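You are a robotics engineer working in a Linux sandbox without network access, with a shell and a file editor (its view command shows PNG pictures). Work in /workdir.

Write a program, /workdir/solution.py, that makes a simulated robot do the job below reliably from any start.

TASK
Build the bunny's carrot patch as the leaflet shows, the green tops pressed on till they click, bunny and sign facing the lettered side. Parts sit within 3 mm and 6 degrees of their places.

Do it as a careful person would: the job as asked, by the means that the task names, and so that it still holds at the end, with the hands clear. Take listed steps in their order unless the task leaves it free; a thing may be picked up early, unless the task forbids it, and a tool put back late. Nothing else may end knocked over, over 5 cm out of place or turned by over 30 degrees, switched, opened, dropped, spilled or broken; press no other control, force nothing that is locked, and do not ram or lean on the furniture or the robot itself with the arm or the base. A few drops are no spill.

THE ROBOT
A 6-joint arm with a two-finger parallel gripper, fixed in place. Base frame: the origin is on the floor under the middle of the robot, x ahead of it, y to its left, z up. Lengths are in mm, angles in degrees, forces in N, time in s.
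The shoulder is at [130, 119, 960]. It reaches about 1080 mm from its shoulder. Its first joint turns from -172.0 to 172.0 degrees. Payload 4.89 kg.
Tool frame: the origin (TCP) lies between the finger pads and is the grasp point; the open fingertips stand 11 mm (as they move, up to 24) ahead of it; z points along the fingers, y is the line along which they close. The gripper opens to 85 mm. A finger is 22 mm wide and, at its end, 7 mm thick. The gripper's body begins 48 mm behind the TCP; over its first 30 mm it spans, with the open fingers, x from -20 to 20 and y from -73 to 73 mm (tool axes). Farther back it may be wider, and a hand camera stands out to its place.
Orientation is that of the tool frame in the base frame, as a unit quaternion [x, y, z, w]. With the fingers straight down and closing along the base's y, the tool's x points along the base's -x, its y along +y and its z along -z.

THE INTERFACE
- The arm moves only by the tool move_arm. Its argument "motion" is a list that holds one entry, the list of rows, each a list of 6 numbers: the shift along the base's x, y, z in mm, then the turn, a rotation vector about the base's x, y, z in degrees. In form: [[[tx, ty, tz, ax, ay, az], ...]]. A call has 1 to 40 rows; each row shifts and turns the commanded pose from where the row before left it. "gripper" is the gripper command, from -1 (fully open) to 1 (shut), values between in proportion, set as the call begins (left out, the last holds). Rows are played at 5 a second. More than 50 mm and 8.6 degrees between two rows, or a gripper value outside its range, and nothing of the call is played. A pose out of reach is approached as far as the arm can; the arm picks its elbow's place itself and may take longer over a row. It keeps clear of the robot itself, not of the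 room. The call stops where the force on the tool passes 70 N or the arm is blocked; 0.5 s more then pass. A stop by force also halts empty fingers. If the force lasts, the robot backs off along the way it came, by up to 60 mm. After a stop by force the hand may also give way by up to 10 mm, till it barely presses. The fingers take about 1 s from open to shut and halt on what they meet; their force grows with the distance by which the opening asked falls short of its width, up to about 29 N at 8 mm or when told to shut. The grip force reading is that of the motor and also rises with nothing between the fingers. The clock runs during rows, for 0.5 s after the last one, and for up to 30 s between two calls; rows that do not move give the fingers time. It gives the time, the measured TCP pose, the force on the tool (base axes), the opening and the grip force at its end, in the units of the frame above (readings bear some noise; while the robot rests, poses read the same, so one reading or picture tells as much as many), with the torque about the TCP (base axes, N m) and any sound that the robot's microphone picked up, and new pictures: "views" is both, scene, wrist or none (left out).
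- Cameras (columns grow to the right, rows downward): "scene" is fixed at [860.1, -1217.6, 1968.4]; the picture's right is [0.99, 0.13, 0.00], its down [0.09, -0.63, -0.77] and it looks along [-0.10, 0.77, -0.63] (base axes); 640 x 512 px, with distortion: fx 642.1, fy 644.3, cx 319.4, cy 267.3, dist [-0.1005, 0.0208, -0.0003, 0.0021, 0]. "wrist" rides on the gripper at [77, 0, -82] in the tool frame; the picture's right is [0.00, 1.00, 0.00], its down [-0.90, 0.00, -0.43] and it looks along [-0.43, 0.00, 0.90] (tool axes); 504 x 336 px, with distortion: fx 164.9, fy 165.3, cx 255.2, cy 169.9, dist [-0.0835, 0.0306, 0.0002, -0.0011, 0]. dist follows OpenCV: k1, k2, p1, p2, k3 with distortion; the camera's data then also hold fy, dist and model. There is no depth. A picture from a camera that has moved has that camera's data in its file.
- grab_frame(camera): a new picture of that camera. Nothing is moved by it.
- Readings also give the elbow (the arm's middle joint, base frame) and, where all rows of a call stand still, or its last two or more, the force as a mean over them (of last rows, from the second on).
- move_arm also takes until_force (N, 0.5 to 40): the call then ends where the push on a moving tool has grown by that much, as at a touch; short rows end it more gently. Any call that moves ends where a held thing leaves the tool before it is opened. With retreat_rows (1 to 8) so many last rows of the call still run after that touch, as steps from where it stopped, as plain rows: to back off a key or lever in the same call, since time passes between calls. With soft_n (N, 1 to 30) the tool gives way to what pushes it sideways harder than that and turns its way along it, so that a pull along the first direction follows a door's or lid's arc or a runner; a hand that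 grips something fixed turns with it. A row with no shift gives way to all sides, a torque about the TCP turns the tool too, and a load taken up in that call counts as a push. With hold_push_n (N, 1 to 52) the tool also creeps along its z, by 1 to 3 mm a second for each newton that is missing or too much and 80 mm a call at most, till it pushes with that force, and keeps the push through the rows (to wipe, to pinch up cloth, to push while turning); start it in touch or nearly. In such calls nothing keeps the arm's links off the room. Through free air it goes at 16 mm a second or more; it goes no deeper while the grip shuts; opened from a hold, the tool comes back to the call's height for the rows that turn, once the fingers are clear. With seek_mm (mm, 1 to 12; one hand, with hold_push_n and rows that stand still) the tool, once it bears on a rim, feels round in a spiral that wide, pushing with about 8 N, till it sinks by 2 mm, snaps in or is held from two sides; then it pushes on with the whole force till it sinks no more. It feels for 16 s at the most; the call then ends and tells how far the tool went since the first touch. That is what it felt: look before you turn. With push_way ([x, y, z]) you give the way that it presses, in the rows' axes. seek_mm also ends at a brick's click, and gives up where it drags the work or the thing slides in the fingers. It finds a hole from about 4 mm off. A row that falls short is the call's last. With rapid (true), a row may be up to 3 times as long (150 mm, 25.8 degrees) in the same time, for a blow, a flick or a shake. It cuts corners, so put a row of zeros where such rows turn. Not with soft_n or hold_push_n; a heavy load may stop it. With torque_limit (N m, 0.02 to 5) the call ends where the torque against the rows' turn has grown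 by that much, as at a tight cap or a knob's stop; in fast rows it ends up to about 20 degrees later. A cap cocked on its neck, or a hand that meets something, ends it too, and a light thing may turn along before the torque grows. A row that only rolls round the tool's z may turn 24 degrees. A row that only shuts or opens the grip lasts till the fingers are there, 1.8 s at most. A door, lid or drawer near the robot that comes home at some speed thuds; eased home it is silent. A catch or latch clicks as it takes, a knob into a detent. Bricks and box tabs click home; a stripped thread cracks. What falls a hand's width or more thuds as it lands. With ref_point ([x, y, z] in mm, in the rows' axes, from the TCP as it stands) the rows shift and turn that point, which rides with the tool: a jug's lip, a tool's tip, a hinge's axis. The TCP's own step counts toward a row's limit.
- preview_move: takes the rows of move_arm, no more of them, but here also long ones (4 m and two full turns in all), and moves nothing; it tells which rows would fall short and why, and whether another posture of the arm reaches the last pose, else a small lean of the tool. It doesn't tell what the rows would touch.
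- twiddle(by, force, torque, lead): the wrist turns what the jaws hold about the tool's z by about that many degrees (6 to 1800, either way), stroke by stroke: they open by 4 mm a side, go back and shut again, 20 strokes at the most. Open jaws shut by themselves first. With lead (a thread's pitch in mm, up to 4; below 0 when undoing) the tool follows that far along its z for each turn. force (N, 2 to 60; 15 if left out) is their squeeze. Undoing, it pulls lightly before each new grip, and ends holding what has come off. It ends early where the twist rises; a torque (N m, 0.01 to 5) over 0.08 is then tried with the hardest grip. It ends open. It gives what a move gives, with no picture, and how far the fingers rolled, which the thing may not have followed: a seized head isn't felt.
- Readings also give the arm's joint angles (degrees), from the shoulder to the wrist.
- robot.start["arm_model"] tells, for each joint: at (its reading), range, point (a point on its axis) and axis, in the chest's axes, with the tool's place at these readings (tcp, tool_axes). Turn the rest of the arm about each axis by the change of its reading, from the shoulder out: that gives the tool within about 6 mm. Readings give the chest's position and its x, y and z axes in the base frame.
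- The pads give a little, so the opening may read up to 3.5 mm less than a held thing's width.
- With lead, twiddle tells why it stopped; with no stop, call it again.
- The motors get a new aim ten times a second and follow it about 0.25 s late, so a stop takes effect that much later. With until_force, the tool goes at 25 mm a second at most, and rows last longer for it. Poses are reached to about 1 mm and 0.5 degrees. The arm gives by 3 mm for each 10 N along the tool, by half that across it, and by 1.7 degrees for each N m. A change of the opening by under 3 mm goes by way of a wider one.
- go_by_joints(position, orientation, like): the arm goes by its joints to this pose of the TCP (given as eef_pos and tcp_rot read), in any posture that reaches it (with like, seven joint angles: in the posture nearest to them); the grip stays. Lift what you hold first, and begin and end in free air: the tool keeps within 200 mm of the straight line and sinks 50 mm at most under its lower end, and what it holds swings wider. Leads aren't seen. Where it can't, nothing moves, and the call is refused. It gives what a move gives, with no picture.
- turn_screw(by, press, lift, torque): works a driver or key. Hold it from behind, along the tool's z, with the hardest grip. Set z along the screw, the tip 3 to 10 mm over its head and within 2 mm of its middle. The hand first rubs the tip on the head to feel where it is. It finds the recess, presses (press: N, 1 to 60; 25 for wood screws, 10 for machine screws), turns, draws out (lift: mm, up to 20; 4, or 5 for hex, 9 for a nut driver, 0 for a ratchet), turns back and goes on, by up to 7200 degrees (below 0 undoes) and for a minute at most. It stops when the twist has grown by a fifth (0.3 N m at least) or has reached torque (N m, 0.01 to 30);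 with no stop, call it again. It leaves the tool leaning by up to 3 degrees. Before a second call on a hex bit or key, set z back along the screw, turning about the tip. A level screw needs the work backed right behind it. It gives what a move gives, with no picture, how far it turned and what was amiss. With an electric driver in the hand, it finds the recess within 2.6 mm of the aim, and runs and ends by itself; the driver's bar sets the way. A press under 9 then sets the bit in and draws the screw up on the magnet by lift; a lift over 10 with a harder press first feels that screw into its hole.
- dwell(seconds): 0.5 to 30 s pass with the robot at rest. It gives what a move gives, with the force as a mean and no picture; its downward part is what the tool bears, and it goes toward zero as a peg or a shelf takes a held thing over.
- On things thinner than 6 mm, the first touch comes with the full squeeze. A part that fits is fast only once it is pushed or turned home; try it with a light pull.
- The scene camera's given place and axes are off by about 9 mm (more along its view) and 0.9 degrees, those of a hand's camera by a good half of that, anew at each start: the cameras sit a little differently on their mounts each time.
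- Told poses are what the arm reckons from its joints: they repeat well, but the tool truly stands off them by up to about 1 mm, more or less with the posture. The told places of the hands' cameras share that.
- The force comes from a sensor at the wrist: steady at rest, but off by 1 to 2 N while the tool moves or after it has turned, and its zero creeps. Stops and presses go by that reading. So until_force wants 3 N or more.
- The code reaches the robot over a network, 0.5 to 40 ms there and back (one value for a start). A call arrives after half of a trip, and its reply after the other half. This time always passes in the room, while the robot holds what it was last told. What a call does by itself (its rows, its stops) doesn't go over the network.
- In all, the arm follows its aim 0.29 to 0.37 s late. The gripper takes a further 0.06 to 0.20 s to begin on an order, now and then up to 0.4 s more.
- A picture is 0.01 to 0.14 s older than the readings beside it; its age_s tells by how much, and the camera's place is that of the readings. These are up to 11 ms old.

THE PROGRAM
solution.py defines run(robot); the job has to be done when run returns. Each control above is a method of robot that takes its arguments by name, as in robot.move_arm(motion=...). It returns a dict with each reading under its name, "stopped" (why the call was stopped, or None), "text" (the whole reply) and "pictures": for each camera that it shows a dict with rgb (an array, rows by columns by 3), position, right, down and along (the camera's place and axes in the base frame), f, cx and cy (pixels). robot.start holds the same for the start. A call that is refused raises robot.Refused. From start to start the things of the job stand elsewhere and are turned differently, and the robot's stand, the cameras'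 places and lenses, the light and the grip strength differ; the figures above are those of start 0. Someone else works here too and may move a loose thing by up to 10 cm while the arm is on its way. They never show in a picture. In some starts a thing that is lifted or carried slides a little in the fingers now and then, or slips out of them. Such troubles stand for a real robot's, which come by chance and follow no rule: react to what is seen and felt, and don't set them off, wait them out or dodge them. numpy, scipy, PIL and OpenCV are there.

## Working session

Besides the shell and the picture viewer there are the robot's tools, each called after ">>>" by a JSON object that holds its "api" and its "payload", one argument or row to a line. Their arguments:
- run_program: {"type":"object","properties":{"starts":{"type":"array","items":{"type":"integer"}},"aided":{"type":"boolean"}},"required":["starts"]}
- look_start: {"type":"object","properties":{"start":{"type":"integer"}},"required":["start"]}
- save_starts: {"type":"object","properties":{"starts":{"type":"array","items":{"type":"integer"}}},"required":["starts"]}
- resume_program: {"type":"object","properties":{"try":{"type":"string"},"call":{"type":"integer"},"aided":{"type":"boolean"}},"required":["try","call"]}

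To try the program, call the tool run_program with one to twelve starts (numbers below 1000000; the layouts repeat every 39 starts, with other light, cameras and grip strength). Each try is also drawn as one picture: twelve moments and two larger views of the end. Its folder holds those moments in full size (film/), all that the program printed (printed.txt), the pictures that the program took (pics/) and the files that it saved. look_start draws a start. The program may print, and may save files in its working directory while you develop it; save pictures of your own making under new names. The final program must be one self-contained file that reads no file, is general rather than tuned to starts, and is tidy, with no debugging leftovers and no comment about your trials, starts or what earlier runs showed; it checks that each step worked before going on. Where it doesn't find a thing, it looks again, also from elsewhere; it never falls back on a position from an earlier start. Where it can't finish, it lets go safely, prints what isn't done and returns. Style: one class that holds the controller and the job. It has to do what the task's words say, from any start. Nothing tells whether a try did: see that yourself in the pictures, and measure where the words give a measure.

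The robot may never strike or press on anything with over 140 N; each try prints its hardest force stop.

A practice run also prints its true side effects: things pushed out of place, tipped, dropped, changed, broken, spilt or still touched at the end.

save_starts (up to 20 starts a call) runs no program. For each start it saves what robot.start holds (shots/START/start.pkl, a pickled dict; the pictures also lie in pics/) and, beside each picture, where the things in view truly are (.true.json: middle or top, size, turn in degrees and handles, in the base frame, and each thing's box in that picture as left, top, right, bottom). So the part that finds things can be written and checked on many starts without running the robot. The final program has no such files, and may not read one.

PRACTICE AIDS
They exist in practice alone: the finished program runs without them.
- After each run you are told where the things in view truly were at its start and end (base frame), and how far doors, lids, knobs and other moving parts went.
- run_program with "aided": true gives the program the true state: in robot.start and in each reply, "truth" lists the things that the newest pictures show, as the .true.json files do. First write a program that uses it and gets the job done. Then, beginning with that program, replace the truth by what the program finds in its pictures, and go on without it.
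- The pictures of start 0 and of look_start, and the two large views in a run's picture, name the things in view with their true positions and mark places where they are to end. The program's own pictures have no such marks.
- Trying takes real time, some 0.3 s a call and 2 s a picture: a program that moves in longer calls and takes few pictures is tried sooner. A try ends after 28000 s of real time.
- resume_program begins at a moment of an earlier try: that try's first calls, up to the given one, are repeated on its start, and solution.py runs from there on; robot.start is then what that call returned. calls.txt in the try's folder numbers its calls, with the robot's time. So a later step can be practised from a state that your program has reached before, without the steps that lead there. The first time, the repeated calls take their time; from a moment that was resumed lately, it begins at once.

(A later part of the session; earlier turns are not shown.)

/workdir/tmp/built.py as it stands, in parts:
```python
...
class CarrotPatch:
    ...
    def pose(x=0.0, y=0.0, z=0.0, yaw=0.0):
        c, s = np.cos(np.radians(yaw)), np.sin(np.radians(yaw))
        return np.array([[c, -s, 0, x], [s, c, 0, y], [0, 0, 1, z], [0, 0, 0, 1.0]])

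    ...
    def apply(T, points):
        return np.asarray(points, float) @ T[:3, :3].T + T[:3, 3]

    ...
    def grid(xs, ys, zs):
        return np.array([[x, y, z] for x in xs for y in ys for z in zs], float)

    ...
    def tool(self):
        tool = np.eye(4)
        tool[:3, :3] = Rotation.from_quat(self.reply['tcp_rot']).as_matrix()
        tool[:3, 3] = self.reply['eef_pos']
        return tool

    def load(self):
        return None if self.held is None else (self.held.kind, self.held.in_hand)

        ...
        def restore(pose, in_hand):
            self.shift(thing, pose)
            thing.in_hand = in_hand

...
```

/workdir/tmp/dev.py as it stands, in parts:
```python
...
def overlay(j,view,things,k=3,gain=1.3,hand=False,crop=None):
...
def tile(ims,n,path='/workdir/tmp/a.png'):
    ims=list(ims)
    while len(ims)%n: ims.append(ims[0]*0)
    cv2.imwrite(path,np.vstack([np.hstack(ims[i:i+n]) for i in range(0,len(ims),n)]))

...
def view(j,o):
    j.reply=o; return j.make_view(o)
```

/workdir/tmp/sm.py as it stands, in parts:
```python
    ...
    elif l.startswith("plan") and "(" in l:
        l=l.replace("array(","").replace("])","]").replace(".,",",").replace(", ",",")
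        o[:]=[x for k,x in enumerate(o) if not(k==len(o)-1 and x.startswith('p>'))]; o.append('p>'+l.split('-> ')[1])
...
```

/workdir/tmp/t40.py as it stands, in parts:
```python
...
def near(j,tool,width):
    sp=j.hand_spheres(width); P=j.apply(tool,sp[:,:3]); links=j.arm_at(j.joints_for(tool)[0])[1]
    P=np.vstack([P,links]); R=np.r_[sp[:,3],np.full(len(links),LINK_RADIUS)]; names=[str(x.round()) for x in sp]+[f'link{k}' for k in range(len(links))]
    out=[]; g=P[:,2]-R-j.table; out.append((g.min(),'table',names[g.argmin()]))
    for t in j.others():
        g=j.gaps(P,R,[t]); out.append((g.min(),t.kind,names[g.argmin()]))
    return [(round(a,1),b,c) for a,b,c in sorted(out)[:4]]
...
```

```bash
cd /workdir; sed -i 's/l=l.replace("array(","")/l=re.sub(r"np.float64\\((\\d+)[.\\d]*\\)",r"\\1",l).replace("array(","")/' tmp/sm.py; for s in 2 3 22 8 13 19 26 33; do echo "== $s"; python3 tmp/sm.py 020_start$s | sed 's/ vs \[[^]]*\]//g; s/take(c[0-9]*)/T/g; s/F None/F/g' | cut -c1-800; done
```

```text
== 2

#1 short fence c45: p>bed 6 (6.0,[0,0,50],0) T DROP S22 F rack [403 -75] z 746-798 t 0.1/0; p>bed 6 (6.0,[0,0,50],0) T low0.2 rel
#4 bunny c123: p>bed 1 (14.4,[0,0,100],0) T DROP S51 F [641 -475] z 740-871 t 0.0/0; p>bed 1 (14.4,[0,0,100],0) T DROP S62 F [619 -510] z 763-808 t 95.3/95; DRAG bunny from [619 -510] by [75 0] S70 F [633 -510] z 740-779 t 92.5/93; p>pinch 30 (57,[-6,19,101],16) T S80 F [574 -527] z 764-778 t 90.0/90; p>table 39 (33.6,[0,19,89],20) T low-1.1 rel p>bed 0 (14.4,[0,0,100],0) T low0.5 rel
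#8 top c317: p>carrot 5 (21.0,[0,0,33],0) T DROP S125 F [448 -651] z 764-811 t 0.0/0; p>carrot 5 (21.0,[0,0,33],0) T low-0.2 rel
#11 long fence c393: p>bed 43 (6.0,[-72,0,50],16) T DROP S153 F [547 -118] z 746-812 t 4.4/4; p>bed 39 (6.0,[-72,0,50],12) T low4.6 rel
== 3

#0 long fence c27: p>bed 6 (6.0,[0,0,50],0) T DROP S16 F [540 -181] z 741-794 t 178.7/0; p>bed 6 (6.0,[0,0,50],0) T low-0.1 rel
#2 short fence c88: p>bed 6 (6.0,[0,0,50],0) T DROP S38 F rack [489 -177] z 746-798 t 0.1/0; p>bed 6 (6.0,[0,0,50],0) T low31.2 low-0.6 rel
#4 bunny c159: p>bed 1 (14.4,[0,0,100],0) T DROP S65
== 22

#3 sign c81: p>bed 1 (8.0,[0,0,107],0) T DROP S35
== 8

#0 long fence c27: p>bed 6 (6.0,[0,0,50],0) T DROP S16 F [673 -177] z 740-792 t 162.1/161; p>bed 6 (6.0,[0,0,50],0) T S25 F rack [645 -62] z 746-799 t 0.0/8; p>bed 6 (6.0,[0,0,50],0) T low-0.0 rel
#4 bunny c144: p>bed 1 (14.4,[0,0,100],0) T DROP S61 F [711 -482] z 740-782 t 93.3/94; p>pinch 12 (17,[28,-10,125],9) T lay rel S82 F [410 -398] z 740-754 t 90.0/90; p>bed 18 (33.6,[0,-19,89],30) T low21.3 low21.4 low-0.5 rel
#8 top c298: p>carrot 5 (21.0,[0,0,33],0) T DROP S119 F [755 -494] z 740-764 t 85.0/87; p>carrot 5 (21.0,[0,0,33],0) T low-0.4 rel
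#10 top c357: p>pinch 14 (21,[21,1,32],15) T lay DROP S141 F [708 -476] z 740-764 t 85.0/87; p>pinch 15 (50,[4,-15,25],31) T lay rel S151 F [573 -469] z 740-764 t 85.0/87; p>carrot 10 (21.0,[17,-0,43],41) T DROP S161 F [556 -473] z 740-763 t 83.2/84; p>carrot 8 (21.0,[-6,-16,43],39) T low-0.2 rel
#11 long fence c449: p>pinch 12 (6,[-89,0,-18],19) T lay rel S177 F [440 -255] z 740-746 t 90.0/90; p>rack 13 (52.2,[-14,21,26],38) T low0.4 rel p>bed 43 (6.0,[-74,0,49],66) T low10.0 rel
== 13

#2 short fence c63: p>bed 6 (6.0,[0,0,50],0) T DROP S28 F [524 -25] z 759-765 t 90.0/90; p>rack 14 (52.2,[-9,19,26],54) T low0.7 rel p>rack 14 (52.2,[-9,19,26],54) T low0.9 rel p>bed 17 (6.0,[-8,0,47],50) T low-0.5 rel
#4 bunny c175: p>bed 18 (33.6,[-0,-8,94],40) T DROP S72 F [675 -701] z 739-753 t 90.0/90; p>pinch 18 (44,[2,-23,60],14) T lay rel S92 F [814 110] z 739-753 t 90.0/90; p>table 21 (33.6,[0,-19,91],38) T low-0.0 rel p>bed 1 (14.4,[0,0,100],0) T low26.7 low26.6 low-0.3 rel
#5 carrot c310: p>bed 3 (26.4,[0,0,68],0) T DROP S124 F [346 -1251] z 744-784 t 72.4/0; p>bed 3 (26.4,[0,0,68],0) T low-0.1 rel
#7 carrot c405: !the fingers can not get at the carrot !the fingers can not get at the carrot !the fingers can not get at the carrot FAILED
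#8 top c406: p>carrot 5 (21.0,[0,0,33],0) T DROP S165 F tray [465 -646] z 763-811 t 0.0/0; p>carrot 5 (21.0,[0,0,33],0) T low11.6 low11.3 low11.5 low11.3 low11.4 low11.7 low2.6 rel p>carrot 5 (21.0,[0,0,33],0) T low-0.2 rel
== 19

#1 short fence c45: p>bed 9 (6.0,[2,0,50],8) T DROP S22 F rack [376 -63] z 746-798 t 0.0/0; p>bed 9 (6.0,[2,0,50],8) T low-0.2 rel
#2 short fence c86: p>bed 16 (6.0,[5,0,49],24) T DROP S37 F rack [327 -71] z 746-798 t 0.0/6; p>bed 16 (6.0,[5,0,49],24) T low-0.4 rel
#6 carrot c178: p>bed 10 (26.4,[-0,-5,57],24) T DROP S70 F [589 -517] z 740-767 t 85.1/85; p>bed 10 (26.4,[-1,5,57],24) T low-0.2 rel
#7 carrot c218: p>table 48 (23.6,[-16,0,35],25) T DROP S86 F [602 -509] z 740-767 t 85.1/85; p>table 44 (23.6,[-4,15,35],25) T DROP S96 F [603 -494] z 740-767 t 85.1/85; p>pinch 26 (23,[11,18,45],25) T lay rel S115 F [299 -269] z 740-767 t 85.1/85; p>table 14 (26.4,[3,13,69],33) T low0.6 rel p>bed 6 (26.4,[-1,1,68],8) T low-0.2 rel
#8 top c356: p>carrot 5 (21.0,[0,0,33],0) T DROP S142 F [514 -368] z 770-794 t 84.9/87; p>carrot 5 (21.0,[0,0,33],0) !the fingers can not get at the top p>carrot 5 (21.0,[0,0,33],0) !the fingers can not get at the top p>carrot 5 (21.0,[0,0,33],0) !the fingers can not get at the top FAILED
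#9 top c382: p>carrot 5 (21.0,[0,0,33],0) !the fingers can not get at the top p>carrot 5 (21.0,[0,0,33],0) !the fingers can not get at the top p>carrot 5 (21.0,[0,0,33],0) !the fingers can not get at the top FAILED
#10 top c383: p>carrot 5 (21.0,[0,0,33],0) !the fingers can not get at the top p>carrot 5 (21.0,[0,0,33],0) !the fingers can not get at the top p>carrot 5 (21.0,[0,0,33],0) !the fingers can not get at the top FAILED
== 26

#0 long fence c27: p>bed 6 (6.0,[0,0,50],0) T DROP S16 F rack [475 -22] z 745-797 t 0.0/8; p>bed 6 (6.0,[0,0,50],0) T low0.0 rel
#5 carrot c144: p>bed 4 (26.4,[0,0,68],0) T DROP S59 F [452 -379] z 770-796 t 85.1/85; p>pinch 16 (26,[-21,6,66],13) T lay rel S69 F [557 -390] z 739-766 t 85.1/85; p>bed 4 (26.4,[0,0,68],0) T low-0.4 rel
#6 carrot c213: p>bed 10 (26.4,[-3,-3,57],24) T DROP S85 F [514 -424] z 739-809 t 37.8/66; p>bed 2 (26.4,[-5,9,69],2) T S93 F [512 -424] z 739-789 t 62.5/66; p>table 12 (26.4,[7,-12,69],1) T low0.3 rel p>bed 9 (26.4,[-5,0,57],24) T low0.0 rel
#7 carrot c299: p>table 14 (26.4,[-11,7,69],33) T DROP S119 F [564 -410] z 739-766 t 85.1/85; p>table 20 (23.6,[-13,8,50],33) T low0.6 rel p>bed 6 (26.4,[2,0,68],8) T low0.0 rel
#11 long fence c418: p>bed 39 (6.0,[72,0,50],16) T DROP S163 F [526 -24] z 745-811 t 4.4/4; p>bed 36 (6.0,[72,0,50],12) T low4.4 rel
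== 33

#0 long fence c27: p>bed 6 (6.0,[0,0,50],0) T DROP S16 F [586 -23] z 759-765 t 90.0/90; p>bed 14 (6.0,[0,0,58],0) T low-0.4 rel
#4 bunny c129: p>bed 1 (14.4,[0,0,100],0) T DROP S55 F [408 -566] z 740-871 t 0.0/0; p>bed 0 (14.4,[0,0,100],0) T low0.4 rel
#7 carrot c214: p>bed 19 (26.4,[-5,1,67],24) T DROP S86 F [709 -517] z 740-766 t 85.1/85; p>bed 45 (23.6,[8,14,50],25) T low-0.1 rel
#10 top c290: p>carrot 10 (21.0,[-2,-1,33],8) T DROP S114 F [509 -372] z 772-817 t 49.4/86; p>pinch 26 (22,[-12,-9,53],15) T S123 F [511 -369] z 769-793 t 85.0/86; !the fingers can not get at the top !the fingers can not get at the top !the fingers can not get at the top FAILED
#11 long fence c339: p>rack 13 (52.2,[14,21,26],38) T DROP S134 F [716 -53] z 740-769 t 89.6/90; p>rack 10 (52.2,[-9,-21,26],21) T low0.8 rel p>bed 43 (6.0,[74,-0,49],66) T low10.6 rel
```

```bash
cd /workdir; cat tmp/lg.py; python3 tmp/lg.py 020_start38 150 166 . | cut -c1-220; cat tmp/ov2.py
```

```text
import sys,re
# usage: lg.py run [from_call to_call] [regex]
run=sys.argv[1]; a=int(sys.argv[2]) if len(sys.argv)>2 else 0; b=int(sys.argv[3]) if len(sys.argv)>3 else 10**6; pat=sys.argv[4] if len(sys.argv)>4 else '.'
c=0
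for l in open(f'/workdir/runs/{run}/log.txt'):
    m=re.match(r'\[\s*(\d+) c(\d+)\]\s*(.*)',l)
    if m: c=int(m[2]); l=m[3]
    if a<=c<=b and re.search(pat,l) and not l.startswith('shot'):
        l=re.sub(r'\s+',' ',l).replace('[ ','[').replace(' ]',']').replace("{'until_force': ",'{uf').replace('-0. ','0 ').replace('0. ','0 ').replace('-0.]','0]').replace('0.]','0]')
        l=re.sub(r" T \[[^\]]*\]",'',l) if 'T' not in sys.argv[5:] else l
        l=re.sub(r" e \[[^\]]*\]",'',l) if 'e' not in sys.argv[5:] else l
        l=re.sub(r"stopped in row (\d+): the force on the tool changed.*?(\{|$)",r'TOUCH\1 \2',l)
        l=re.sub(r"'gripper': (-?\d\.\d\d)\d*",r'g\1',l)
        l=re.sub(r"\{.stopped in row.*","",l); print(f"c{c}",l[:200])
c150 move t327 14 -> [400.7, -190.3, 922.9] err [0.7 -0.4 0 -0.1 0 0] F [1.1, -0.9, 0.0] w 22.1 0.1 
c152 move t331 16 -> [390.1, -201.8, 923.1] err [0 0 0.2 -0.3 0.1 -0.1] F [0.9, -2.6, -2.6] w 22.1 0.1 
c154 move t334 14 -> [402.2, -209.8, 922.5] err [0.4 0.1 -0.4 0.4 -0.2 0.2] F [-0.1, -4.1, -4.6] w 22.1 0.1 
c155 > best_fit sign
c155 = 0.78
c155 plan sign [400 -133.] -> bed 11 (58.0, array([0., 18., 112.]), 20)
c155 > take sign
c156 move t342 29 -> [400.3, -259.9, 924.1] err [0.2 -0.3 -0.4 0 0.3 0] F [1.2, -0.8, 0.8] w 22.1 0.0 
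c157 move t344 1 {g-0.71} -> [400.3, -259.9, 924.1] err [0.2 -0.3 -0.4 0 0.3 0] F [1.4, -1.0, 0.9] w 73.1 0.1 
c158 fit sign [60] sup 0.73 0.70 amt 115 d [0.1 0 0.2 0 0 0] vs [0.3 -0.4 -0.1] yaw -0.1 tilt 90.0/90
c158 watch bed 0.86 343
c158 watch rack 0.94 131
c158 watch sign 0.82 114
c158 watch carrot 0.00 0
c159 move t346 6 -> [401.0, -260.0, 801.5] err [0.8 -0.3 -0.2 0 0.3 0] F [1.4, -1.2, 1.3] w 73.1 0.1 
c160 fit sign [61] sup 0.62 0.59 amt 207 d [0.2 -0.2 -0.7 0 -0.1 0] vs [0.3 0.3 -0.3] yaw -0.2 tilt 90.0/90
c161 move t348 11 {uf6} -> [400.5, -246.0, 765.3] err [0.3 -1.3 3.3 -0.3 0.2 0.1] F [-0.7, 1.0, 1.6] w 73.1 0.1 TOUCH11 
c162 move t349 1 {g-0.71} -> [400.5, -246.1, 765.5] err [0.3 -0.9 0.4 -0.1 0.2 0.1] F [-0.6, 0.3, 0.5] w 73.1 0.1 
c163 move t351 6 -> [400.5, -260.5, 805.3] err [0.4 -0.9 0.7 0 0.3 0.1] F [-0.1, -0.1, -0.7] w 73.1 0.2 
c163 ! TROUBLE the sign is not where it was
c163 > find_again sign
c163 SEARCH sign first shot 62
c164 move t355 14 -> [418.1, -180.3, 945.2] err [0.2 -0.9 0.1 -0.1 0.1 -0.1] F [-0.8, 0.8, -0.4] w 73.1 0.2 
c166 move t359 16 -> [379.9, -184.3, 945.2] err [0.6 -0.7 0.1 -0.1 0 0.2] F [-0.8, -0.5, -2.3] w 73.1 0.0 
from dev import *
# ov2.py run:shot ... : close overlay of the held part (state after that shot)
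ims=[]; cache={}
for a in sys.argv[1:]:
    run,n=a.split(':'); n=int(n.rstrip("_"))
    if run not in cache: cache[run]=load(run)
    j,S=cache[run]; restore(j,S[n+int(a[-1]!="_")]); v=view(j,S[n]); v0=v.rgb; v.rgb=255*(v0/255)**0.65
    for T in ([],[j.held]):
        im=overlay(j,v,T,k=5,gain=1.0); H,W=im.shape[:2]
        ims.append(im[H//2-480:H//2+420,W//2-140:W//2+100])
tile(ims,min(len(ims),8))
```

```bash
cd /workdir; python3 tmp/lg.py 020_start38 186 476 'uf|TROUBLE|lower|held' T | cut -c1-190 | head -50; cat tmp/t40.py
```

```text
c193 ! TROUBLE the sign is not where it was
c223 ! TROUBLE the sign is not where it was
c253 ! TROUBLE the sign is not where it was
c283 ! TROUBLE the sign is not where it was
c313 ! TROUBLE the sign is not where it was
c343 ! TROUBLE the sign is not where it was
c373 ! TROUBLE the sign is not where it was
c405 held sign 167 d [-0.3 -0.5 -0.1 -0.2 0.2 -0.2] before vs [0.5 -0.4 -1.2] yaw -0.0 tilt 90.2/91 after vs [0.4 -0.4 -1.5] yaw 0.2 tilt 89.9/91
c407 held sign 168 d [0.1 -0.3 0 -0.2 -0.1 0.1] before vs [0.2 -0.6 -1.5] yaw 0.2 tilt 89.9/91 after vs [0.3 -0.5 -1.6] yaw 0.1 tilt 89.8/91
c409 lower sign [0 0] short 0 True -0.3
c427 ! TROUBLE the sign is not where it was
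c455 held sign 187 MOVED d [-0.5 2.9 1.8 1.8 0.4 0.1] before vs [0.7 -0.1 0.6] yaw 0.5 tilt 0.1/0 after vs [0.7 0.7 2.4] yaw 0.5 tilt 1.8/0
c457 held sign 188 d [-0.1 0 0 0 0 0] before vs [0.8 0 1.8] yaw 0.5 tilt 0.1/2 after vs [0.8 0.1 1.8] yaw 0.5 tilt 0.2/2
c459 held sign 189 MOVED d [0.4 4.5 3.2 2.8 -0.3 0.7] before vs [0.6 0.4 1.9] yaw 0.5 tilt 0.2/2 after vs [0.6 1.7 5.] yaw 1.2 tilt 2.7/2
c461 held sign 190 d [0 0.8 -0.1 0.6 -0.1 0] before vs [0.5 1.8 5.1] yaw 1.2 tilt 0.1/4 after vs [0.5 2. 5.1] yaw 1.2 tilt 0.6/4
c463 held sign 191 d [0 0.3 0 0.2 -0.1 0] before vs [0.4 1.9 4.9] yaw 1.1 tilt 0.2/5 after vs [0.4 2. 4.9] yaw 1.1 tilt 0.3/5
c465 lower sign [0 0] short 0 True 4.7
c475 ! TROUBLE the sign could not be set in its place
from dev import *
import re
def near(j,tool,width):
    sp=j.hand_spheres(width); P=j.apply(tool,sp[:,:3]); links=j.arm_at(j.joints_for(tool)[0])[1]
    P=np.vstack([P,links]); R=np.r_[sp[:,3],np.full(len(links),LINK_RADIUS)]; names=[str(x.round()) for x in sp]+[f'link{k}' for k in range(len(links))]
    out=[]; g=P[:,2]-R-j.table; out.append((g.min(),'table',names[g.argmin()]))
    for t in j.others():
        g=j.gaps(P,R,[t]); out.append((g.min(),t.kind,names[g.argmin()]))
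    return [(round(a,1),b,c) for a,b,c in sorted(out)[:4]]
if __name__=='__main__':
  for run,n,p,w in (('017_start23',171,[568.8,-605.8,781.2],36),('017_start7',101,[490.3,-507.1,769.3],41.6),('017_start11',63,[414.1,-450.5,788.8],73)):
    j,S=load(run); restore(j,S[n]); t=j.tool(); t[:3,3]=p
    print(run,j.joints_for(t),S[n]['joint angles'],'\n ',t[:3,:3].T.round(2).tolist(),near(j,t,w))
  for run,n in (('017_start6',86),('017_start5',139),('017_start1',391)):
    j,S=load(run); n=min(n,len(S)-1); restore(j,S[n]); t=j.tool(); print(run,t[:3,3],j.joints_for(t),S[n]['joint angles'],t[:3,:3].T.round(2).tolist())
  print([(k,v) for k,v in start(0)['arm_model'].items()] if isinstance(start(0)['arm_model'],dict) else start(0)['arm_model'])
```

```bash
cd /workdir; python3 tmp/lg.py 020_start38 186 430 'until_force' T | cut -c1-190 | head -20; cat > tmp/t47.py <<'E'
from t40 import *
j,S=load('020_start38')
for n in (61,74,87):
    restore(j,S[n]); t=j.tool(); print(n,t[:3,3],S[n]['joint angles'],S[n]['elbow'],t[:3,:3].T.round(2).tolist()); t=t@j.pose(z=38.5); print(t[:3,3],near(j,t,S[n]['width']))
ims=[]
for n in (58,61):
    restore(j,S[n]); v=view(j,S[n]); ims.append(overlay(j,v,[t for t in j.things if t.kind in('sign',)],k=2))
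tile(ims,2)
E
cd tmp; python3 t47.py
```

```text
c191 move t412 11 {uf6} -> [400.8, -245.8, 765.4] err [1. -1. 3.4 -0.3 0.1 -0.1] F [-0.3, 0.1, 0.0] T [0.02, -0.04, -0.01] w 73.1 0.1 TOUCH11 
c221 move t500 11 {uf6} -> [399.5, -234.6, 792.5] err [-0.4 -19.8 26.5 -0.4 0.1 0] F [0.5, 0.7, 1.2] T [-0.13, 0.05, 0.03] w 29.2 0.0 TOUCH5 
c251 move t576 11 {uf6} -> [400.2, -246.6, 765.8] err [0.2 -1.5 3.9 -0.1 -0.2 0] F [0.1, 0.6, 0.7] T [-0.11, 0.0, 0.01] w 72.9 0.0 TOUCH11 
c281 move t644 11 {uf6} -> [400.5, -235.1, 792.6] err [0.7 -20.1 26.5 -0.1 -0.2 0.1] F [0.1, 0.3, -0.1] T [-0.02, 0.0, 0.02] w 29.2 0.2 TOUCH5 
c311 move t718 11 {uf6} -> [399.5, -245.6, 765.6] err [-0.5 -0.7 3.8 -0.3 0 -0.3] F [0.0, 0.9, 1.4] T [-0.16, 0.02, -0.02] w 73.6 0.1 TOUCH11 
c341 move t788 11 {uf6} -> [400.5, -235.1, 792.1] err [0.9 -20 26. -0.5 0 -0.2] F [0.2, 0.5, 0.4] T [-0.08, 0.03, 0.02] w 29.7 0.0 TOUCH5 
c371 move t866 11 {uf6} -> [399.7, -246.3, 765.7] err [-0.2 -1.1 4. 0 0.1 0] F [-0.2, 0.5, 0.6] T [-0.09, -0.01, -0.03] w 73.6 0.0 TOUCH11 
c401 move t943 11 {uf6} -> [400.2, -245.7, 761.9] err [0 -0.1 0.1 0.2 -0.1 0] F [-0.6, 0.2, -0.4] T [-0.05, -0.06, 0.03] w 73.6 0.0 
c406 move t957 7 {uf8} -> [423.5, -215.2, 780.3] err [0.4 0.5 -0.4 -0.1 0.1 0.2] F [0.2, 0.4, 0.6] T [-0.04, 0.04, -0.02] w 58.0 26.9 
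c409 move t961 11 {uf4} -> [423.5, -215.3, 762.3] err [0.3 0.5 11.7 -0.2 0 0.1] F [-0.1, 0.1, 0.3] T [-0.04, -0.05, 0.0] w 58.0 26.7 TOUCH6 
c425 move t998 11 {uf6} -> [436.0, -234.4, 787.3] err [10.4 -16.7 25. -0.1 0.1 -0.2] F [0.3, 0.4, -0.7] T [0.02, 0.06, 0.0] w 72.9 0.0 TOUCH5 
61 [ 401.  -260.   801.5] [-61.1, 17.2, 0.0, 124.2, 123.7, 80.7, 27.5] [127.0, -106.9, 1366.1] [[0.0, 0.94, 0.34], [1.0, -0.0, -0.01], [-0.01, 0.34, -0.94]]
[ 400.8  -246.81  765.33] [(np.float64(7.0), 'bed', '[   0.    0. -100.   43.]'), (np.float64(7.1), 'sign', '[-11. -37.  15.   0.]'), (np.float64(7.5), 'table', '[-11.  44.  15.   0.]'), (np.float64(14.9), 'long fence', '[   0.    0. -100.   43.]')]
74 [ 399.8 -259.2  802.2] [-61.2, 16.9, 0.0, 124.5, 123.7, 80.7, 27.1] [126.0, -104.8, 1367.0] [[-0.0, 0.94, 0.34], [1.0, 0.0, -0.0], [-0.0, 0.34, -0.94]]
[ 399.66 -246.11  765.99] [(np.float64(7.4), 'sign', '[-11. -37.  15.   0.]'), (np.float64(8.2), 'bed', '[   0.    0. -100.   43.]'), (np.float64(8.3), 'table', '[-11.  44.  15.   0.]'), (np.float64(16.1), 'long fence', '[   0.    0. -100.   43.]')]
87 [ 399.1 -240.2  799.7] [-63.9, 23.2, 0.0, 117.3, 105.5, 74.5, 21.0] [140.1, -146.9, 1351.2] [[-0.0, 0.79, 0.61], [1.0, 0.0, -0.0], [-0.0, 0.61, -0.79]]
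[ 399.01 -216.57  769.31] [(np.float64(3.2), 'bed', '[   0.    0. -100.   43.]'), (np.float64(4.2), 'table', '[-11.  22.  23.   0.]'), (np.float64(7.3), 'sign', '[-11.  15.  23.   0.]'), (np.float64(11.3), 'long fence', '[   0.    0. -100.   43.]')]
```

View /workdir/tmp/a.png

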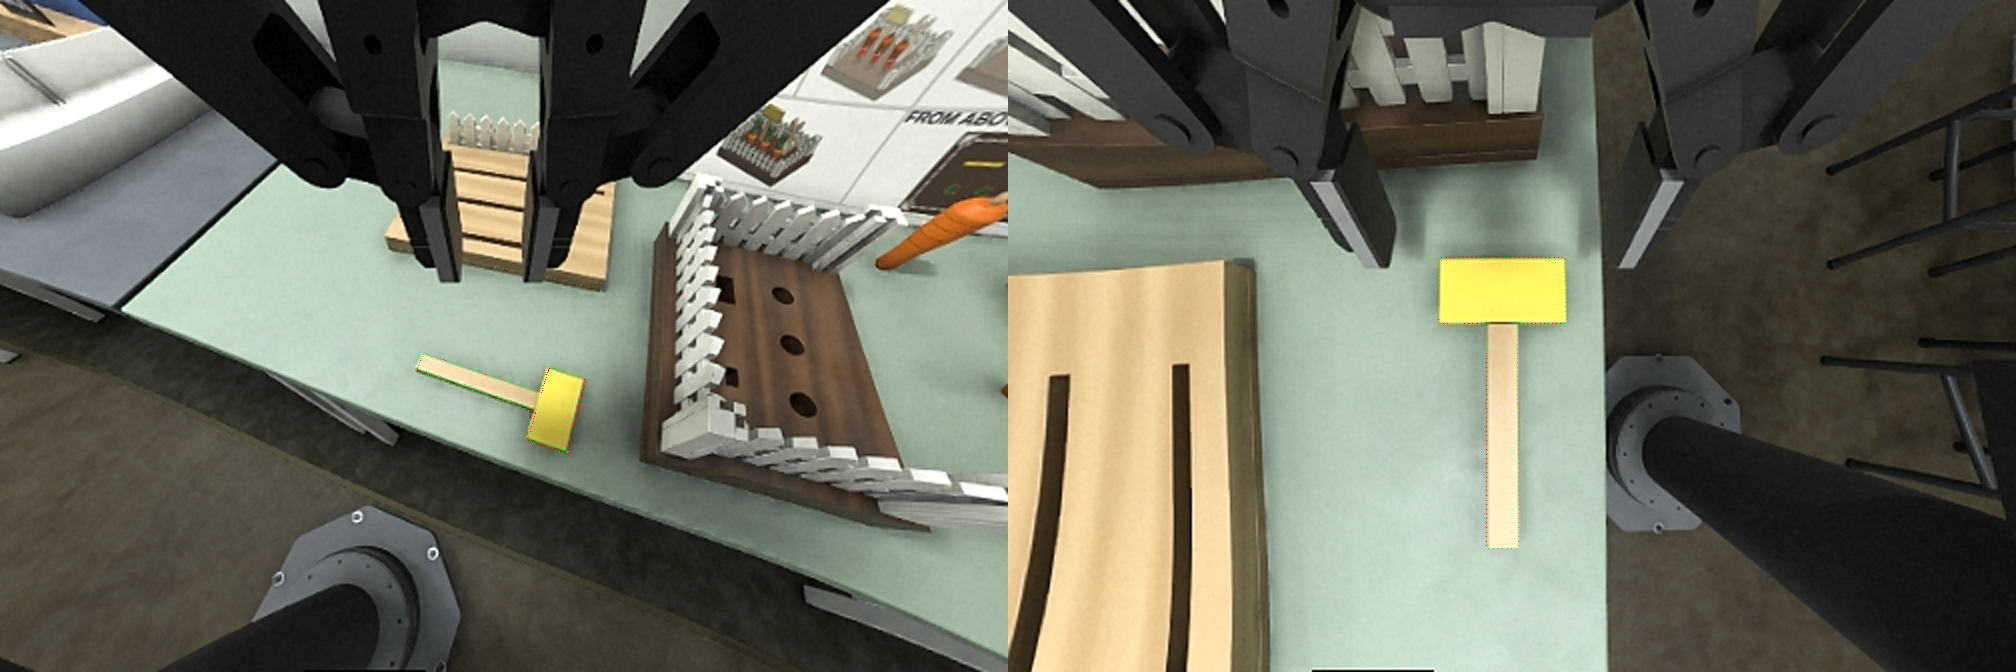

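```bash
cd /workdir/tmp; cat > t47.py <<'E'
from t40 import *
j,S=load('020_start38')
idx={o['call']:k for k,o in enumerate(S)}
for c,p in ((160,(400.5,-246,765.3)),(220,(399.5,-234.6,792.5)),(424,(436,-234.4,787.3)),(400,(400.2,-245.7,761.9))):
    restore(j,S[idx[c]]); t=j.tool(); t[:3,3]=p; inv=np.linalg.inv(t)
    print(c,near(j,t,S[idx[c]]['width']))
    for a,b in ((-100,66),(100,66),(-100,-66),(100,-66)):
        q=j.apply(inv@j.bed.pose,j.grid((a-10,a+10),(b-10,b+10),(86,)))
        if np.linalg.norm(q,axis=1).min()<200: print('   ',q.round().tolist())
E
python3 t47.py
```

```text
160 [(np.float64(7.4), 'sign', '[-11. -37.  15.   0.]'), (np.float64(7.4), 'table', '[-11.  44.  15.   0.]'), (np.float64(7.6), 'bed', '[   0.    0. -100.   43.]'), (np.float64(15.5), 'long fence', '[   0.    0. -100.   43.]')]
    [[-67.0, -13.0, -89.0], [-48.0, -14.0, -82.0], [-66.0, 7.0, -89.0], [-47.0, 5.0, -82.0]]
220 [(np.float64(7.7), 'bed', '[   0.    0. -100.   43.]'), (np.float64(14.4), 'long fence', '[   0.    0. -100.   43.]'), (np.float64(18.9), 'short fence', '[   0.    0. -100.   43.]'), (np.float64(20.1), 'sign', '[-11.  22.  23.   0.]')]
    [[-62.0, -12.0, -91.0], [-46.0, -13.0, -78.0], [-61.0, 8.0, -90.0], [-45.0, 7.0, -78.0]]
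424 [(np.float64(7.3), 'bed', '[ -8. -62. -65.   8.]'), (np.float64(12.4), 'long fence', '[   0.    0. -100.   43.]'), (np.float64(22.6), 'sign', '[-11. -36.  15.   0.]'), (np.float64(23.2), 'short fence', '[ -8. -62. -65.   8.]')]
    [[-29.0, -94.0, -71.0], [-15.0, -85.0, -60.0], [-36.0, -77.0, -77.0], [-22.0, -68.0, -66.0]]
    [[-99.0, 85.0, -127.0], [-85.0, 93.0, -116.0], [-106.0, 102.0, -132.0], [-92.0, 111.0, -121.0]]
400 [(np.float64(4.4), 'table', '[11. 44. 15.  0.]'), (np.float64(7.7), 'sign', '[ 6. 37. 15.  0.]'), (np.float64(51.8), 'bed', '[-11.  44.  15.   0.]'), (np.float64(58.8), 'rack', '[  8.  62. -36.   8.]')]
    [[-110.0, -13.0, -29.0], [-91.0, -14.0, -35.0], [-109.0, 7.0, -29.0], [-90.0, 6.0, -36.0]]
```

```bash
cd /workdir; python3 tmp/lg.py 020_start38 445 478 'move|fit|TROUBLE|>' | cut -c1-170
```

```text
c445 fit sign [183] sup 0.82 0.82 amt 132 d [0.6 -0.1 0 0 0 0] vs [-0.7 0.3 -0.2] yaw -0.0 tilt 90.0/90
c445 > front_shown sign
c445 plan sign [367. -117.] -> bed 21 (14.0, array([0., 21., 84.]), 46)
c445 > take sign
c446 move t1055 9 -> [423.4, -216.8, 923.3] err [-0.7 -0.1 0.1 0 0 -0.2] F [0.3, 0.1, -0.6] w 72.9 0.1 
c447 move t1057 1 {g0.31} -> [423.5, -216.8, 923.3] err [-0.6 -0.1 0.1 -0.1 0.1 0.3] F [0.1, 0.3, -0.6] w 28.8 0.0 
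c448 fit sign [184] sup 0.83 0.83 amt 113 d [-0.5 -0.1 -0.1 0 0.1 0] vs [-1.1 0.2 -0.2] yaw 0.1 tilt 90.0/90
c449 move t1059 6 -> [423.7, -217.0, 794.4] err [-0.1 -0.2 0.1 -0.1 0.1 0.1] F [0.2, -0.1, 0.0] w 28.8 0.0 
c450 fit sign [185] sup 0.60 0.61 amt 135 d [0.5 -0.1 0.7 0 -0.2 0] vs [-0.4 -0.3 -0.3] yaw -0.1 tilt 90.0/90
c451 move t1063 11 {uf6} -> [408.7, -191.1, 765.2] err [-0.6 0.1 0.1 -0.1 0.1 0.3] F [0.1, -0.4, -0.1] w 28.8 0.1 
c452 move t1064 1 {'gripper': 1.0} -> [408.7, -191.2, 765.3] err [-0.6 0 0.2 -0.1 0.1 0.3] F [-0.2, -0.5, 0.4] w 14.0 26.8 
c453 > set_down
c454 move t1071 24 -> [455.1, -343.6, 984.6] err [-0.5 0.1 0.6 -0.1 0 0.1] F [-2.3, 1.2, -2.3] w 14.0 26.3 
c455 hfit 0.69 0.78
c455 fit bed [187] sup 0.87 0.87 amt 583 d [0 0.4 0 0 0 0.1] vs [0.5 0.7 0] yaw 0.4 tilt 0.0/0
c456 move t1074 3 -> [455.1, -343.7, 982.3] err [-0.3 -0.1 0.8 -0.1 0 0.1] F [-2.3, 0.3, -2.1] w 14.0 26.5 
c457 hfit 0.66 0.66
c457 fit bed [188] sup 0.87 0.87 amt 583 d [0.2 -0.3 0.1 0 0 -0.1] vs [0.8 0.4 0.2] yaw 0.3 tilt 0.0/0
c458 move t1081 6 {uf8} -> [454.9, -343.4, 870.4] err [-0.8 0.5 0.7 -0.2 0.1 0.1] F [-0.1, -0.2, -0.1] w 14.0 26.7 
c459 hfit 0.59 0.69
c459 fit bed [189] sup 0.68 0.74 amt 879 d [-0.2 -0.1 -0.1 0 0 0.2] vs [0.6 0.3 0.1] yaw 0.5 tilt 0.0/0
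c459 > set_down
c459 > set_down
c460 move t1087 12 -> [399.3, -154.6, 977.6] err [-0.5 -0.2 0.2 0.1 0.1 0.2] F [0.6, -0.2, -0.6] w 14.0 27.4 
c461 hfit 0.76 0.77
c462 move t1095 7 {uf8} -> [399.3, -154.6, 835.3] err [-0.6 -0.1 0 0.1 0.2 0.1] F [-0.4, 0.0, 0.7] w 14.0 26.8 
c463 hfit 0.76 0.76
c464 move t1096 2 -> [399.4, -154.7, 822.9] err [-0.5 -0.2 0.7 0 0.2 0.2] F [-0.2, 0.7, 0.5] w 14.0 26.9 
c465 move t1098 11 {uf4} -> [399.3, -154.7, 821.9] err [-0.6 -0.2 16.7 -0.2 0.2 0.2] F [0.0, 0.1, 0.5] w 14.0 26.6 TOUCH3 
c465 > release
c466 move t1099 1 {g0.48} -> [399.3, -154.6, 821.8] err [-0.6 -0.1 -0.1 -0.2 0.2 0.2] F [0.3, 0.4, -0.2] w 22.1 0.1 
c467 move t1101 6 -> [400.2, -122.6, 849.8] err [-0.4 0.2 0.4 -0.2 0.2 0.2] F [-0.4, -0.2, -1.0] w 22.1 0.0 
c468 move t1106 19 -> [409.4, -174.3, 981.8] err [-0.6 0.1 0.2 0 0 0.3] F [1.1, 0.3, 0.8] w 22.1 0.0 
c470 move t1110 14 -> [398.3, -165.0, 981.8] err [-1.1 0 0.2 0 0.1 -0.1] F [1.0, -0.2, 0.4] w 22.1 0.0 
c472 move t1115 16 -> [389.6, -177.3, 981.7] err [-0.6 0 0.1 -0.1 0 -0.1] F [0.7, -1.9, -2.2] w 22.1 0.0 
c474 move t1119 14 -> [401.5, -184.8, 981.8] err [-0.8 0 0.2 0.1 -0.2 -0.2] F [0.2, -3.6, -4.4] w 22.1 0.0 
c475 > best_fit sign
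c475 ! TROUBLE the sign could not be set in its place
c476 > install bunny
c476 > find_front bunny
c477 move t1130 39 -> [545.3, -675.3, 954.3] err [-0.3 0.1 -0.3 -0.1 -0.1 0] F [1.1, 1.4, 1.7] w 22.1 0.1 
c478 fit bunny [197] sup 0.72 0.71 amt 195 d [-0.6 -0.5 0.1 0 0 -1.] vs [0.2 -1.3 0.5] yaw -0.6 tilt 0.0/0
c478 > front_shown bunny
c478 plan bunny [618. -877.] -> bed 11 (14.4, array([8., -0., 97.]), 40)
c478 > take bunny
```

View /workdir/runs/020_start38/film.png

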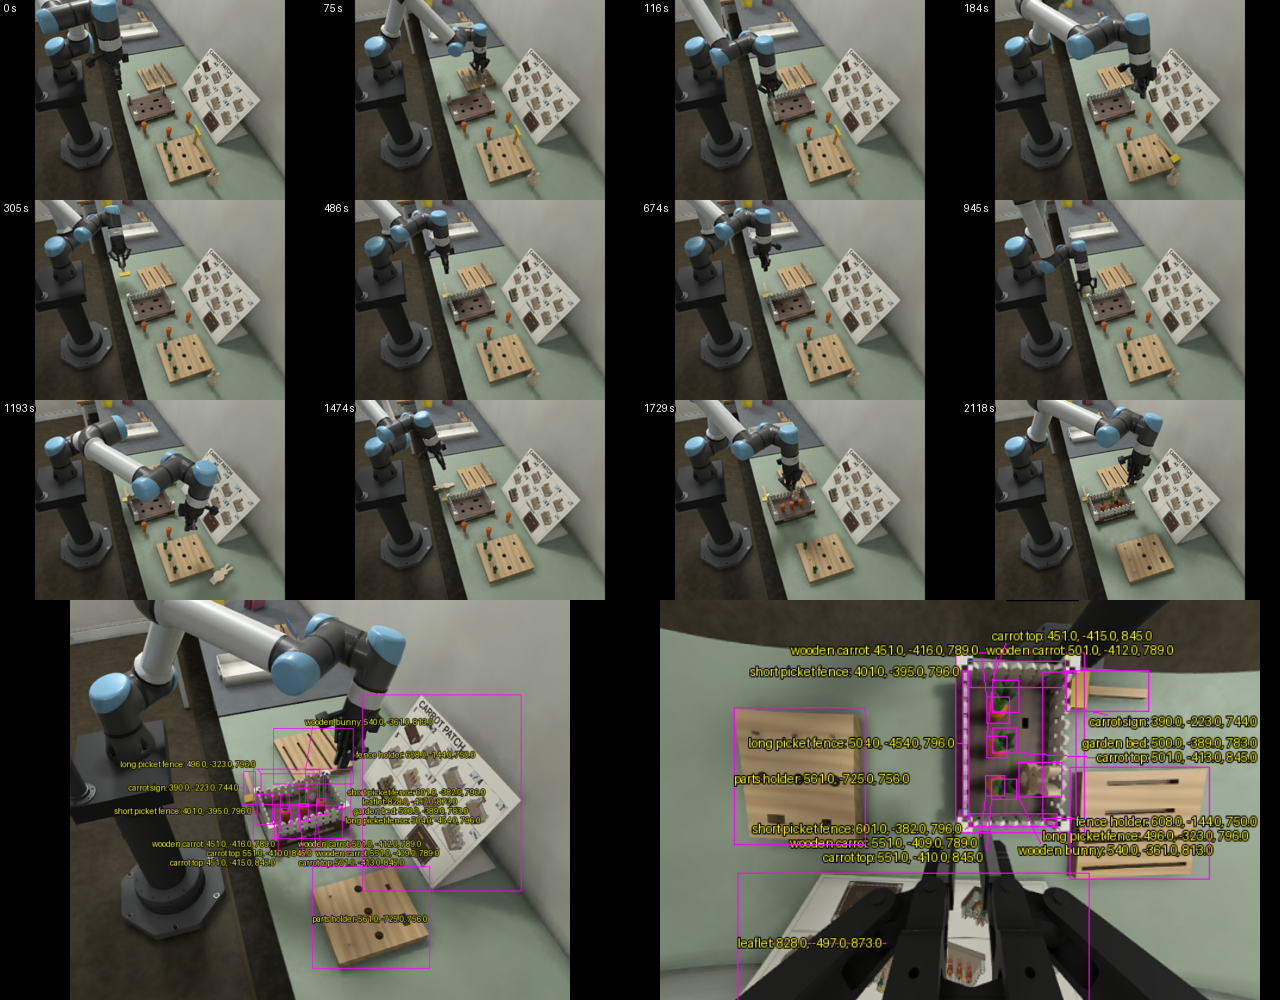

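```bash
cd /workdir; python3 tmp/lg.py 020_start62 372 388 'move|TROUBLE|>|plan' | cut -c1-150; echo; python3 tmp/lg.py 020_start140 505 523 'move|TROUBLE|>' | cut -c1-200; echo; python3 tmp/lg.py 020_start38 742 749 'move|TROUBLE|>|lower' | cut -c1-200; for s in 62 13; do python3 tmp/lg.py 020_start$s 300 500 'SEARCH|FOUND|^= 0' | cut -c1-100 | tr '\n' ';'; echo; done
```

```text
c372 > front_shown bunny
c372 plan bunny [683. -763.] -> bed 70 
c372 plan bunny [683. -763.] -> table 70 
c372 plan bunny [683. -763.] -> table 70 
c372 plan bunny [683. -763.] -> table 70 
c372 plan bunny [683. -763.] -> table 70 
c372 plan bunny [683. -763.] -> table 70 
c372 plan bunny [683. -763.] -> table 70 
c372 plan bunny [683. -763.] -> table 70 
c372 plan bunny [683. -763.] -> table 70 
c372 plan bunny [683. -763.] -> bed 70 
c372 plan bunny [683. -763.] -> bed 70 
c372 plan bunny [683. -763.] -> bed 70 
c372 > dislodge bunny
c372 plan bunny [683. -763.] -> pinch 31 (np.float64(45.82422232597955), array([-4., -22., 47.]), 24)
c372 > take bunny
c373 move t840 15 -> [703.8, -730.7, 929.1] err [0 0 0.6 0 0 0.2] F [1.6, -0.1, 1.5] w 0.0 22.6 
c374 move t843 1 {g-0.24} -> [703.8, -730.7, 929.1] err [0 0 0.6 -0.1 -0.1 0.1] F [1.6, -0.1, 1.7] w 52.8 0.1 
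c376 move t845 6 -> [704.2, -731.1, 808.7] err [0.2 -0.5 0.9 -0.1 -0.1 0] F [2.0, 0.2, 1.6] w 52.8 0.0 
c378 move t848 11 {uf6} -> [721.5, -733.4, 769.6] err [0.4 -0.3 0.2 -0.1 -0.1 0.1] F [-0.1, 0.1, 0.0] w 52.8 0.1 
c379 move t851 1 {'gripper': 1.0} -> [721.5, -733.4, 769.8] err [0.4 -0.3 0.4 -0.1 -0.1 0.1] F [-0.4, 0.1, -0.2] w 47.2 29.0 
c380 > lay_down
c380 > put_down
c381 move t854 2 {uf6} -> [721.5, -733.7, 795.8] err [0.4 -0.6 0.3 -0.1 -0.1 0.1] F [0.1, 0.1, -0.3] w 47.2 29.5 
c382 move t857 11 {uf4} -> [721.5, -733.6, 769.8] err [0.4 -0.5 2.3 -0.2 -0.1 0.2] F [0.1, 0.8, 3.1] w 47.2 28.6 
c382 > release
c383 move t858 1 {g-0.26} -> [721.8, -733.7, 767.7] err [0.8 -0.6 -1.1 -0.2 -0.1 0.2] F [-0.1, -0.1, 0.1] w 54.0 0.1 
c384 move t860 6 -> [704.8, -731.0, 806.3] err [0.3 -0.3 -0.3 -0.2 -0.1 0.1] F [0.2, 0.1, -0.4] w 54.0 0.0 
c384 > find_again bunny
c385 move t867 29 -> [671.2, -626.0, 938.5] err [0.8 -0.5 -0.4 0.1 0.1 0.2] F [-2.0, 0.4, -4.1] w 54.0 0.0 
c387 move t871 16 -> [699.6, -682.3, 938.1] err [0.9 0.1 -0.8 -0.3 0.3 0.1] F [-0.4, 0.3, -2.3] w 54.0 0.0 

c505 > best_fit carrot
c505 plan carrot [710 -727.] -> bed 70 
c505 plan carrot [710 -727.] -> table 70 
c505 plan carrot [710 -727.] -> table 70 
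c505 plan carrot [710 -727.] -> table 70 
c505 plan carrot [710 -727.] -> table 70 
c505 plan carrot [710 -727.] -> table 70 
c505 plan carrot [710 -727.] -> table 70 
c505 plan carrot [710 -727.] -> table 70 
c505 plan carrot [710 -727.] -> table 70 
c505 plan carrot [710 -727.] -> bed 70 
c505 > dislodge carrot
c505 plan carrot [710 -727.] -> pinch 11 (np.float64(25.22044710610652), array([-14., -16., 45.]), 59)
c505 > take carrot
c506 move t1645 35 -> [707.8, -717.8, 925.2] err [0.3 -0.5 0 -0.2 -0.2 -0.1] F [5.3, 2.1, 3.6] w 29.9 0.0 
c507 move t1647 1 {g0.24} -> [707.8, -717.8, 925.2] err [0.3 -0.5 0 0.1 0.2 -0.1] F [5.2, 1.9, 3.7] w 32.0 0.0 
c509 move t1649 6 -> [704.1, -718.9, 800.1] err [0.1 -0.3 0 -0.2 -0.2 0] F [5.5, 1.7, 4.3] w 32.0 0.1 
c511 move t1653 11 {uf6} -> [738.4, -706.5, 778.2] err [0.3 0 -0.2 -0.2 -0.2 0.1] F [0.1, 0.0, -0.1] w 32.0 0.0 
c512 move t1655 1 {'gripper': 1.0} -> [737.6, -707.9, 784.9] err [-0.5 -1.4 6.5 -0.5 -0.7 0] F [-1.4, -0.5, 9.8] w 0.0 21.5 
c513 move t1657 1 {g0.24} -> [737.5, -708.1, 784.1] err [-0.1 -0.2 -0.8 0 0 0] F [0.5, -0.2, -0.1] w 32.0 0.2 
c514 move t1659 6 -> [703.8, -716.9, 799.6] err [0.9 1.4 -6.6 0.6 0.6 -0.1] F [0.2, 0.1, -0.3] w 32.0 0.1 
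c514 ! TROUBLE the arm fell short of its aim
c514 plan carrot [706. -727.] -> bed 70 
c514 plan carrot [706. -727.] -> table 70 
c514 plan carrot [706. -727.] -> table 70 
c514 plan carrot [706. -727.] -> table 70 
c514 plan carrot [706. -727.] -> table 70 
c514 plan carrot [706. -727.] -> table 70 
c514 plan carrot [706. -727.] -> table 70 
c514 plan carrot [706. -727.] -> table 70 
c514 plan carrot [706. -727.] -> table 70 
c514 plan carrot [706. -727.] -> bed 70 
c514 > dislodge carrot
c514 plan carrot [706. -727.] -> pinch 7 (np.float64(26.094032078049057), array([-16., -13., 49.]), 26)
c514 > take carrot
c515 move t1676 32 -> [723.8, -695.4, 931.9] err [-0.2 -0.6 0.3 0.1 -0.2 0.1] F [-5.1, -1.9, -3.7] w 32.0 0.0 
c516 move t1677 1 {g0.22} -> [723.8, -695.4, 932.0] err [-0.2 -0.6 0.4 0.1 -0.2 0.1] F [-4.7, -1.4, -3.7] w 32.8 0.0 
c518 move t1680 6 -> [723.8, -695.7, 816.6] err [-0.2 -0.9 0.8 0.1 -0.2 0.1] F [-5.1, -1.8, -3.0] w 32.8 0.2 
c520 move t1684 11 {uf6} -> [740.7, -701.1, 778.6] err [-0.6 0.4 0.5 0.1 -0.2 0.1] F [0.0, 0.2, -0.5] w 32.8 0.0 
c521 move t1685 1 {'gripper': 1.0} -> [740.0, -702.1, 785.0] err [-1.3 -0.6 6.8 -0.3 -0.2 0] F [-2.2, 0.5, 8.5] w 0.0 22.3 
c522 move t1688 1 {g0.22} -> [740.0, -702.0, 785.1] err [0 0.1 0.1 0 0 0] F [0.7, 0.1, -0.5] w 32.8 0.0 
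c523 move t1690 6 -> [723.8, -694.0, 815.9] err [1.2 1.1 -6.7 0.4 0.4 0] F [-0.2, -0.2, -0.7] w 32.8 0.1 
c523 ! TROUBLE the arm fell short of its aim
c523 plan carrot [706. -727.] -> bed 70 
c523 plan carrot [706. -727.] -> table 70 
c523 plan carrot [706. -727.] -> table 70 
c523 plan carrot [706. -727.] -> table 70 
c523 plan carrot [706. -727.] -> table 70 
c523 plan carrot [706. -727.] -> table 70 
c523 plan carrot [706. -727.] -> table 70 
c523 plan carrot [706. -727.] -> table 70 
c523 plan carrot [706. -727.] -> table 70 
c523 plan carrot [706. -727.] -> bed 70 
c523 > dislodge carrot
c523 plan carrot [706. -727.] -> pinch 13 (np.float64(26.162496561692816), array([-14., -14., 53.]), 35)
c523 > take carrot

c743 move t1967 6 {uf8} -> [435.4, -405.1, 887.8] err [0 -0.4 -0.3 -0.2 0 -0.1] F [-0.2, 0.2, 0.5] w 22.1 26.4 
c745 move t1969 2 -> [434.3, -404.8, 875.1] err [-0.5 0 -0.2 0.1 0 -0.1] F [-0.2, 0.3, 0.0] w 22.1 26.9 
c746 move t1973 16 {uf4} -> [434.2, -404.6, 857.0] err [-0.6 0.2 7.7 0.1 0 -0.1] F [-0.5, 0.1, 2.7] w 20.5 27.0 {'heard': 'snap'}
c746 lower top [0 0] short 0 False -4.3
c746 > release
c747 move t1974 1 {g0.31} -> [434.2, -404.6, 856.0] err [0 0 -1. 0 0 0] F [-0.2, 0.1, 0.0] w 29.2 0.1 
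c748 move t1976 6 -> [434.2, -404.6, 856.0] err [33.4 -21. -15.5 0 0 0] F [0.2, 0.0, 0.4] w 29.2 0.0 {'out of reach, approached as far as the arm can': "row 1 (row 1: the arm would meet the robot's bo
c748 ! TROUBLE the arm fell short of its aim
c748 > install long fence
c748 plan long fence [683. -138.] -> bed 38 (6.0, array([72., 0., 50]), 16)
c748 > take long fence
c749 move t1999 25 -> [691.1, -221.8, 923.8] err [0.4 -0.2 -0.4 -0.1 0 -0.1] F [3.0, 1.6, 5.4] w 29.2 0.1 
c343 = 0.72;c350 SEARCH bunny first shot 136;c356 = 0.53;c356 = 0.53;c364 = 0.53;c364 FOUND bunny None [683. -763.] z 740-754 vs [-1.4 -1.2 0.1] yaw 0.2 tilt 90.0/90;c366 = 0.3;c368 = 0.3;c370 = 0.39;c372 = 0.39;c384 SEARCH bunny first shot 150;c390 = 0.56;c390 = 0.56;c398 = 0.53;c398 FOUND bunny None [684. -764.] z 740-754 vs [-0.9 -0.7 0.1] yaw -0.6 tilt 90.0/90;c400 = 0.5;c413 SEARCH bunny first shot 161;c419 = 0.56;c419 = 0.55;c427 = 0.58;c427 FOUND bunny None [405. -616.] z 740-754 vs [-0.5 -1.3 0.1] yaw 0.1 tilt 90.0/90;c429 = 0.8;c457 SEARCH carrot first shot 178;c463 = 0.18;c463 = 0.18;c471 = 0.11;c483 = 0.11;c491 = 0.3;c491 = 0.29;c499 = 0.4;c499 FOUND carrot None [362. -1328.] z 749-790 vs [-123.8 -803.4 -11.5] yaw -114.3 tilt 108.4/0;
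c321 SEARCH carrot first shot 124;c327 = 0.17;c327 = 0.18;c335 = 0.16;c347 = 0.29;c347 = 0.25;c355 = 0.26;c363 = 0.39;c363 = 0.41;c371 = 0.38;c371 FOUND carrot None [346. -1251.] z 744-784 vs [-430 -633.6 -16.9] yaw 79.6 tilt 72.4/0;c417 SEARCH top first shot 165;c423 = 0.7;c423 = 0.7;c431 = 0.66;c431 FOUND top tray [465. -646.] z 763-811 vs [0.1 0.5 0.1] yaw 17.4 tilt 0.0/0;c484 = 0.67;
```

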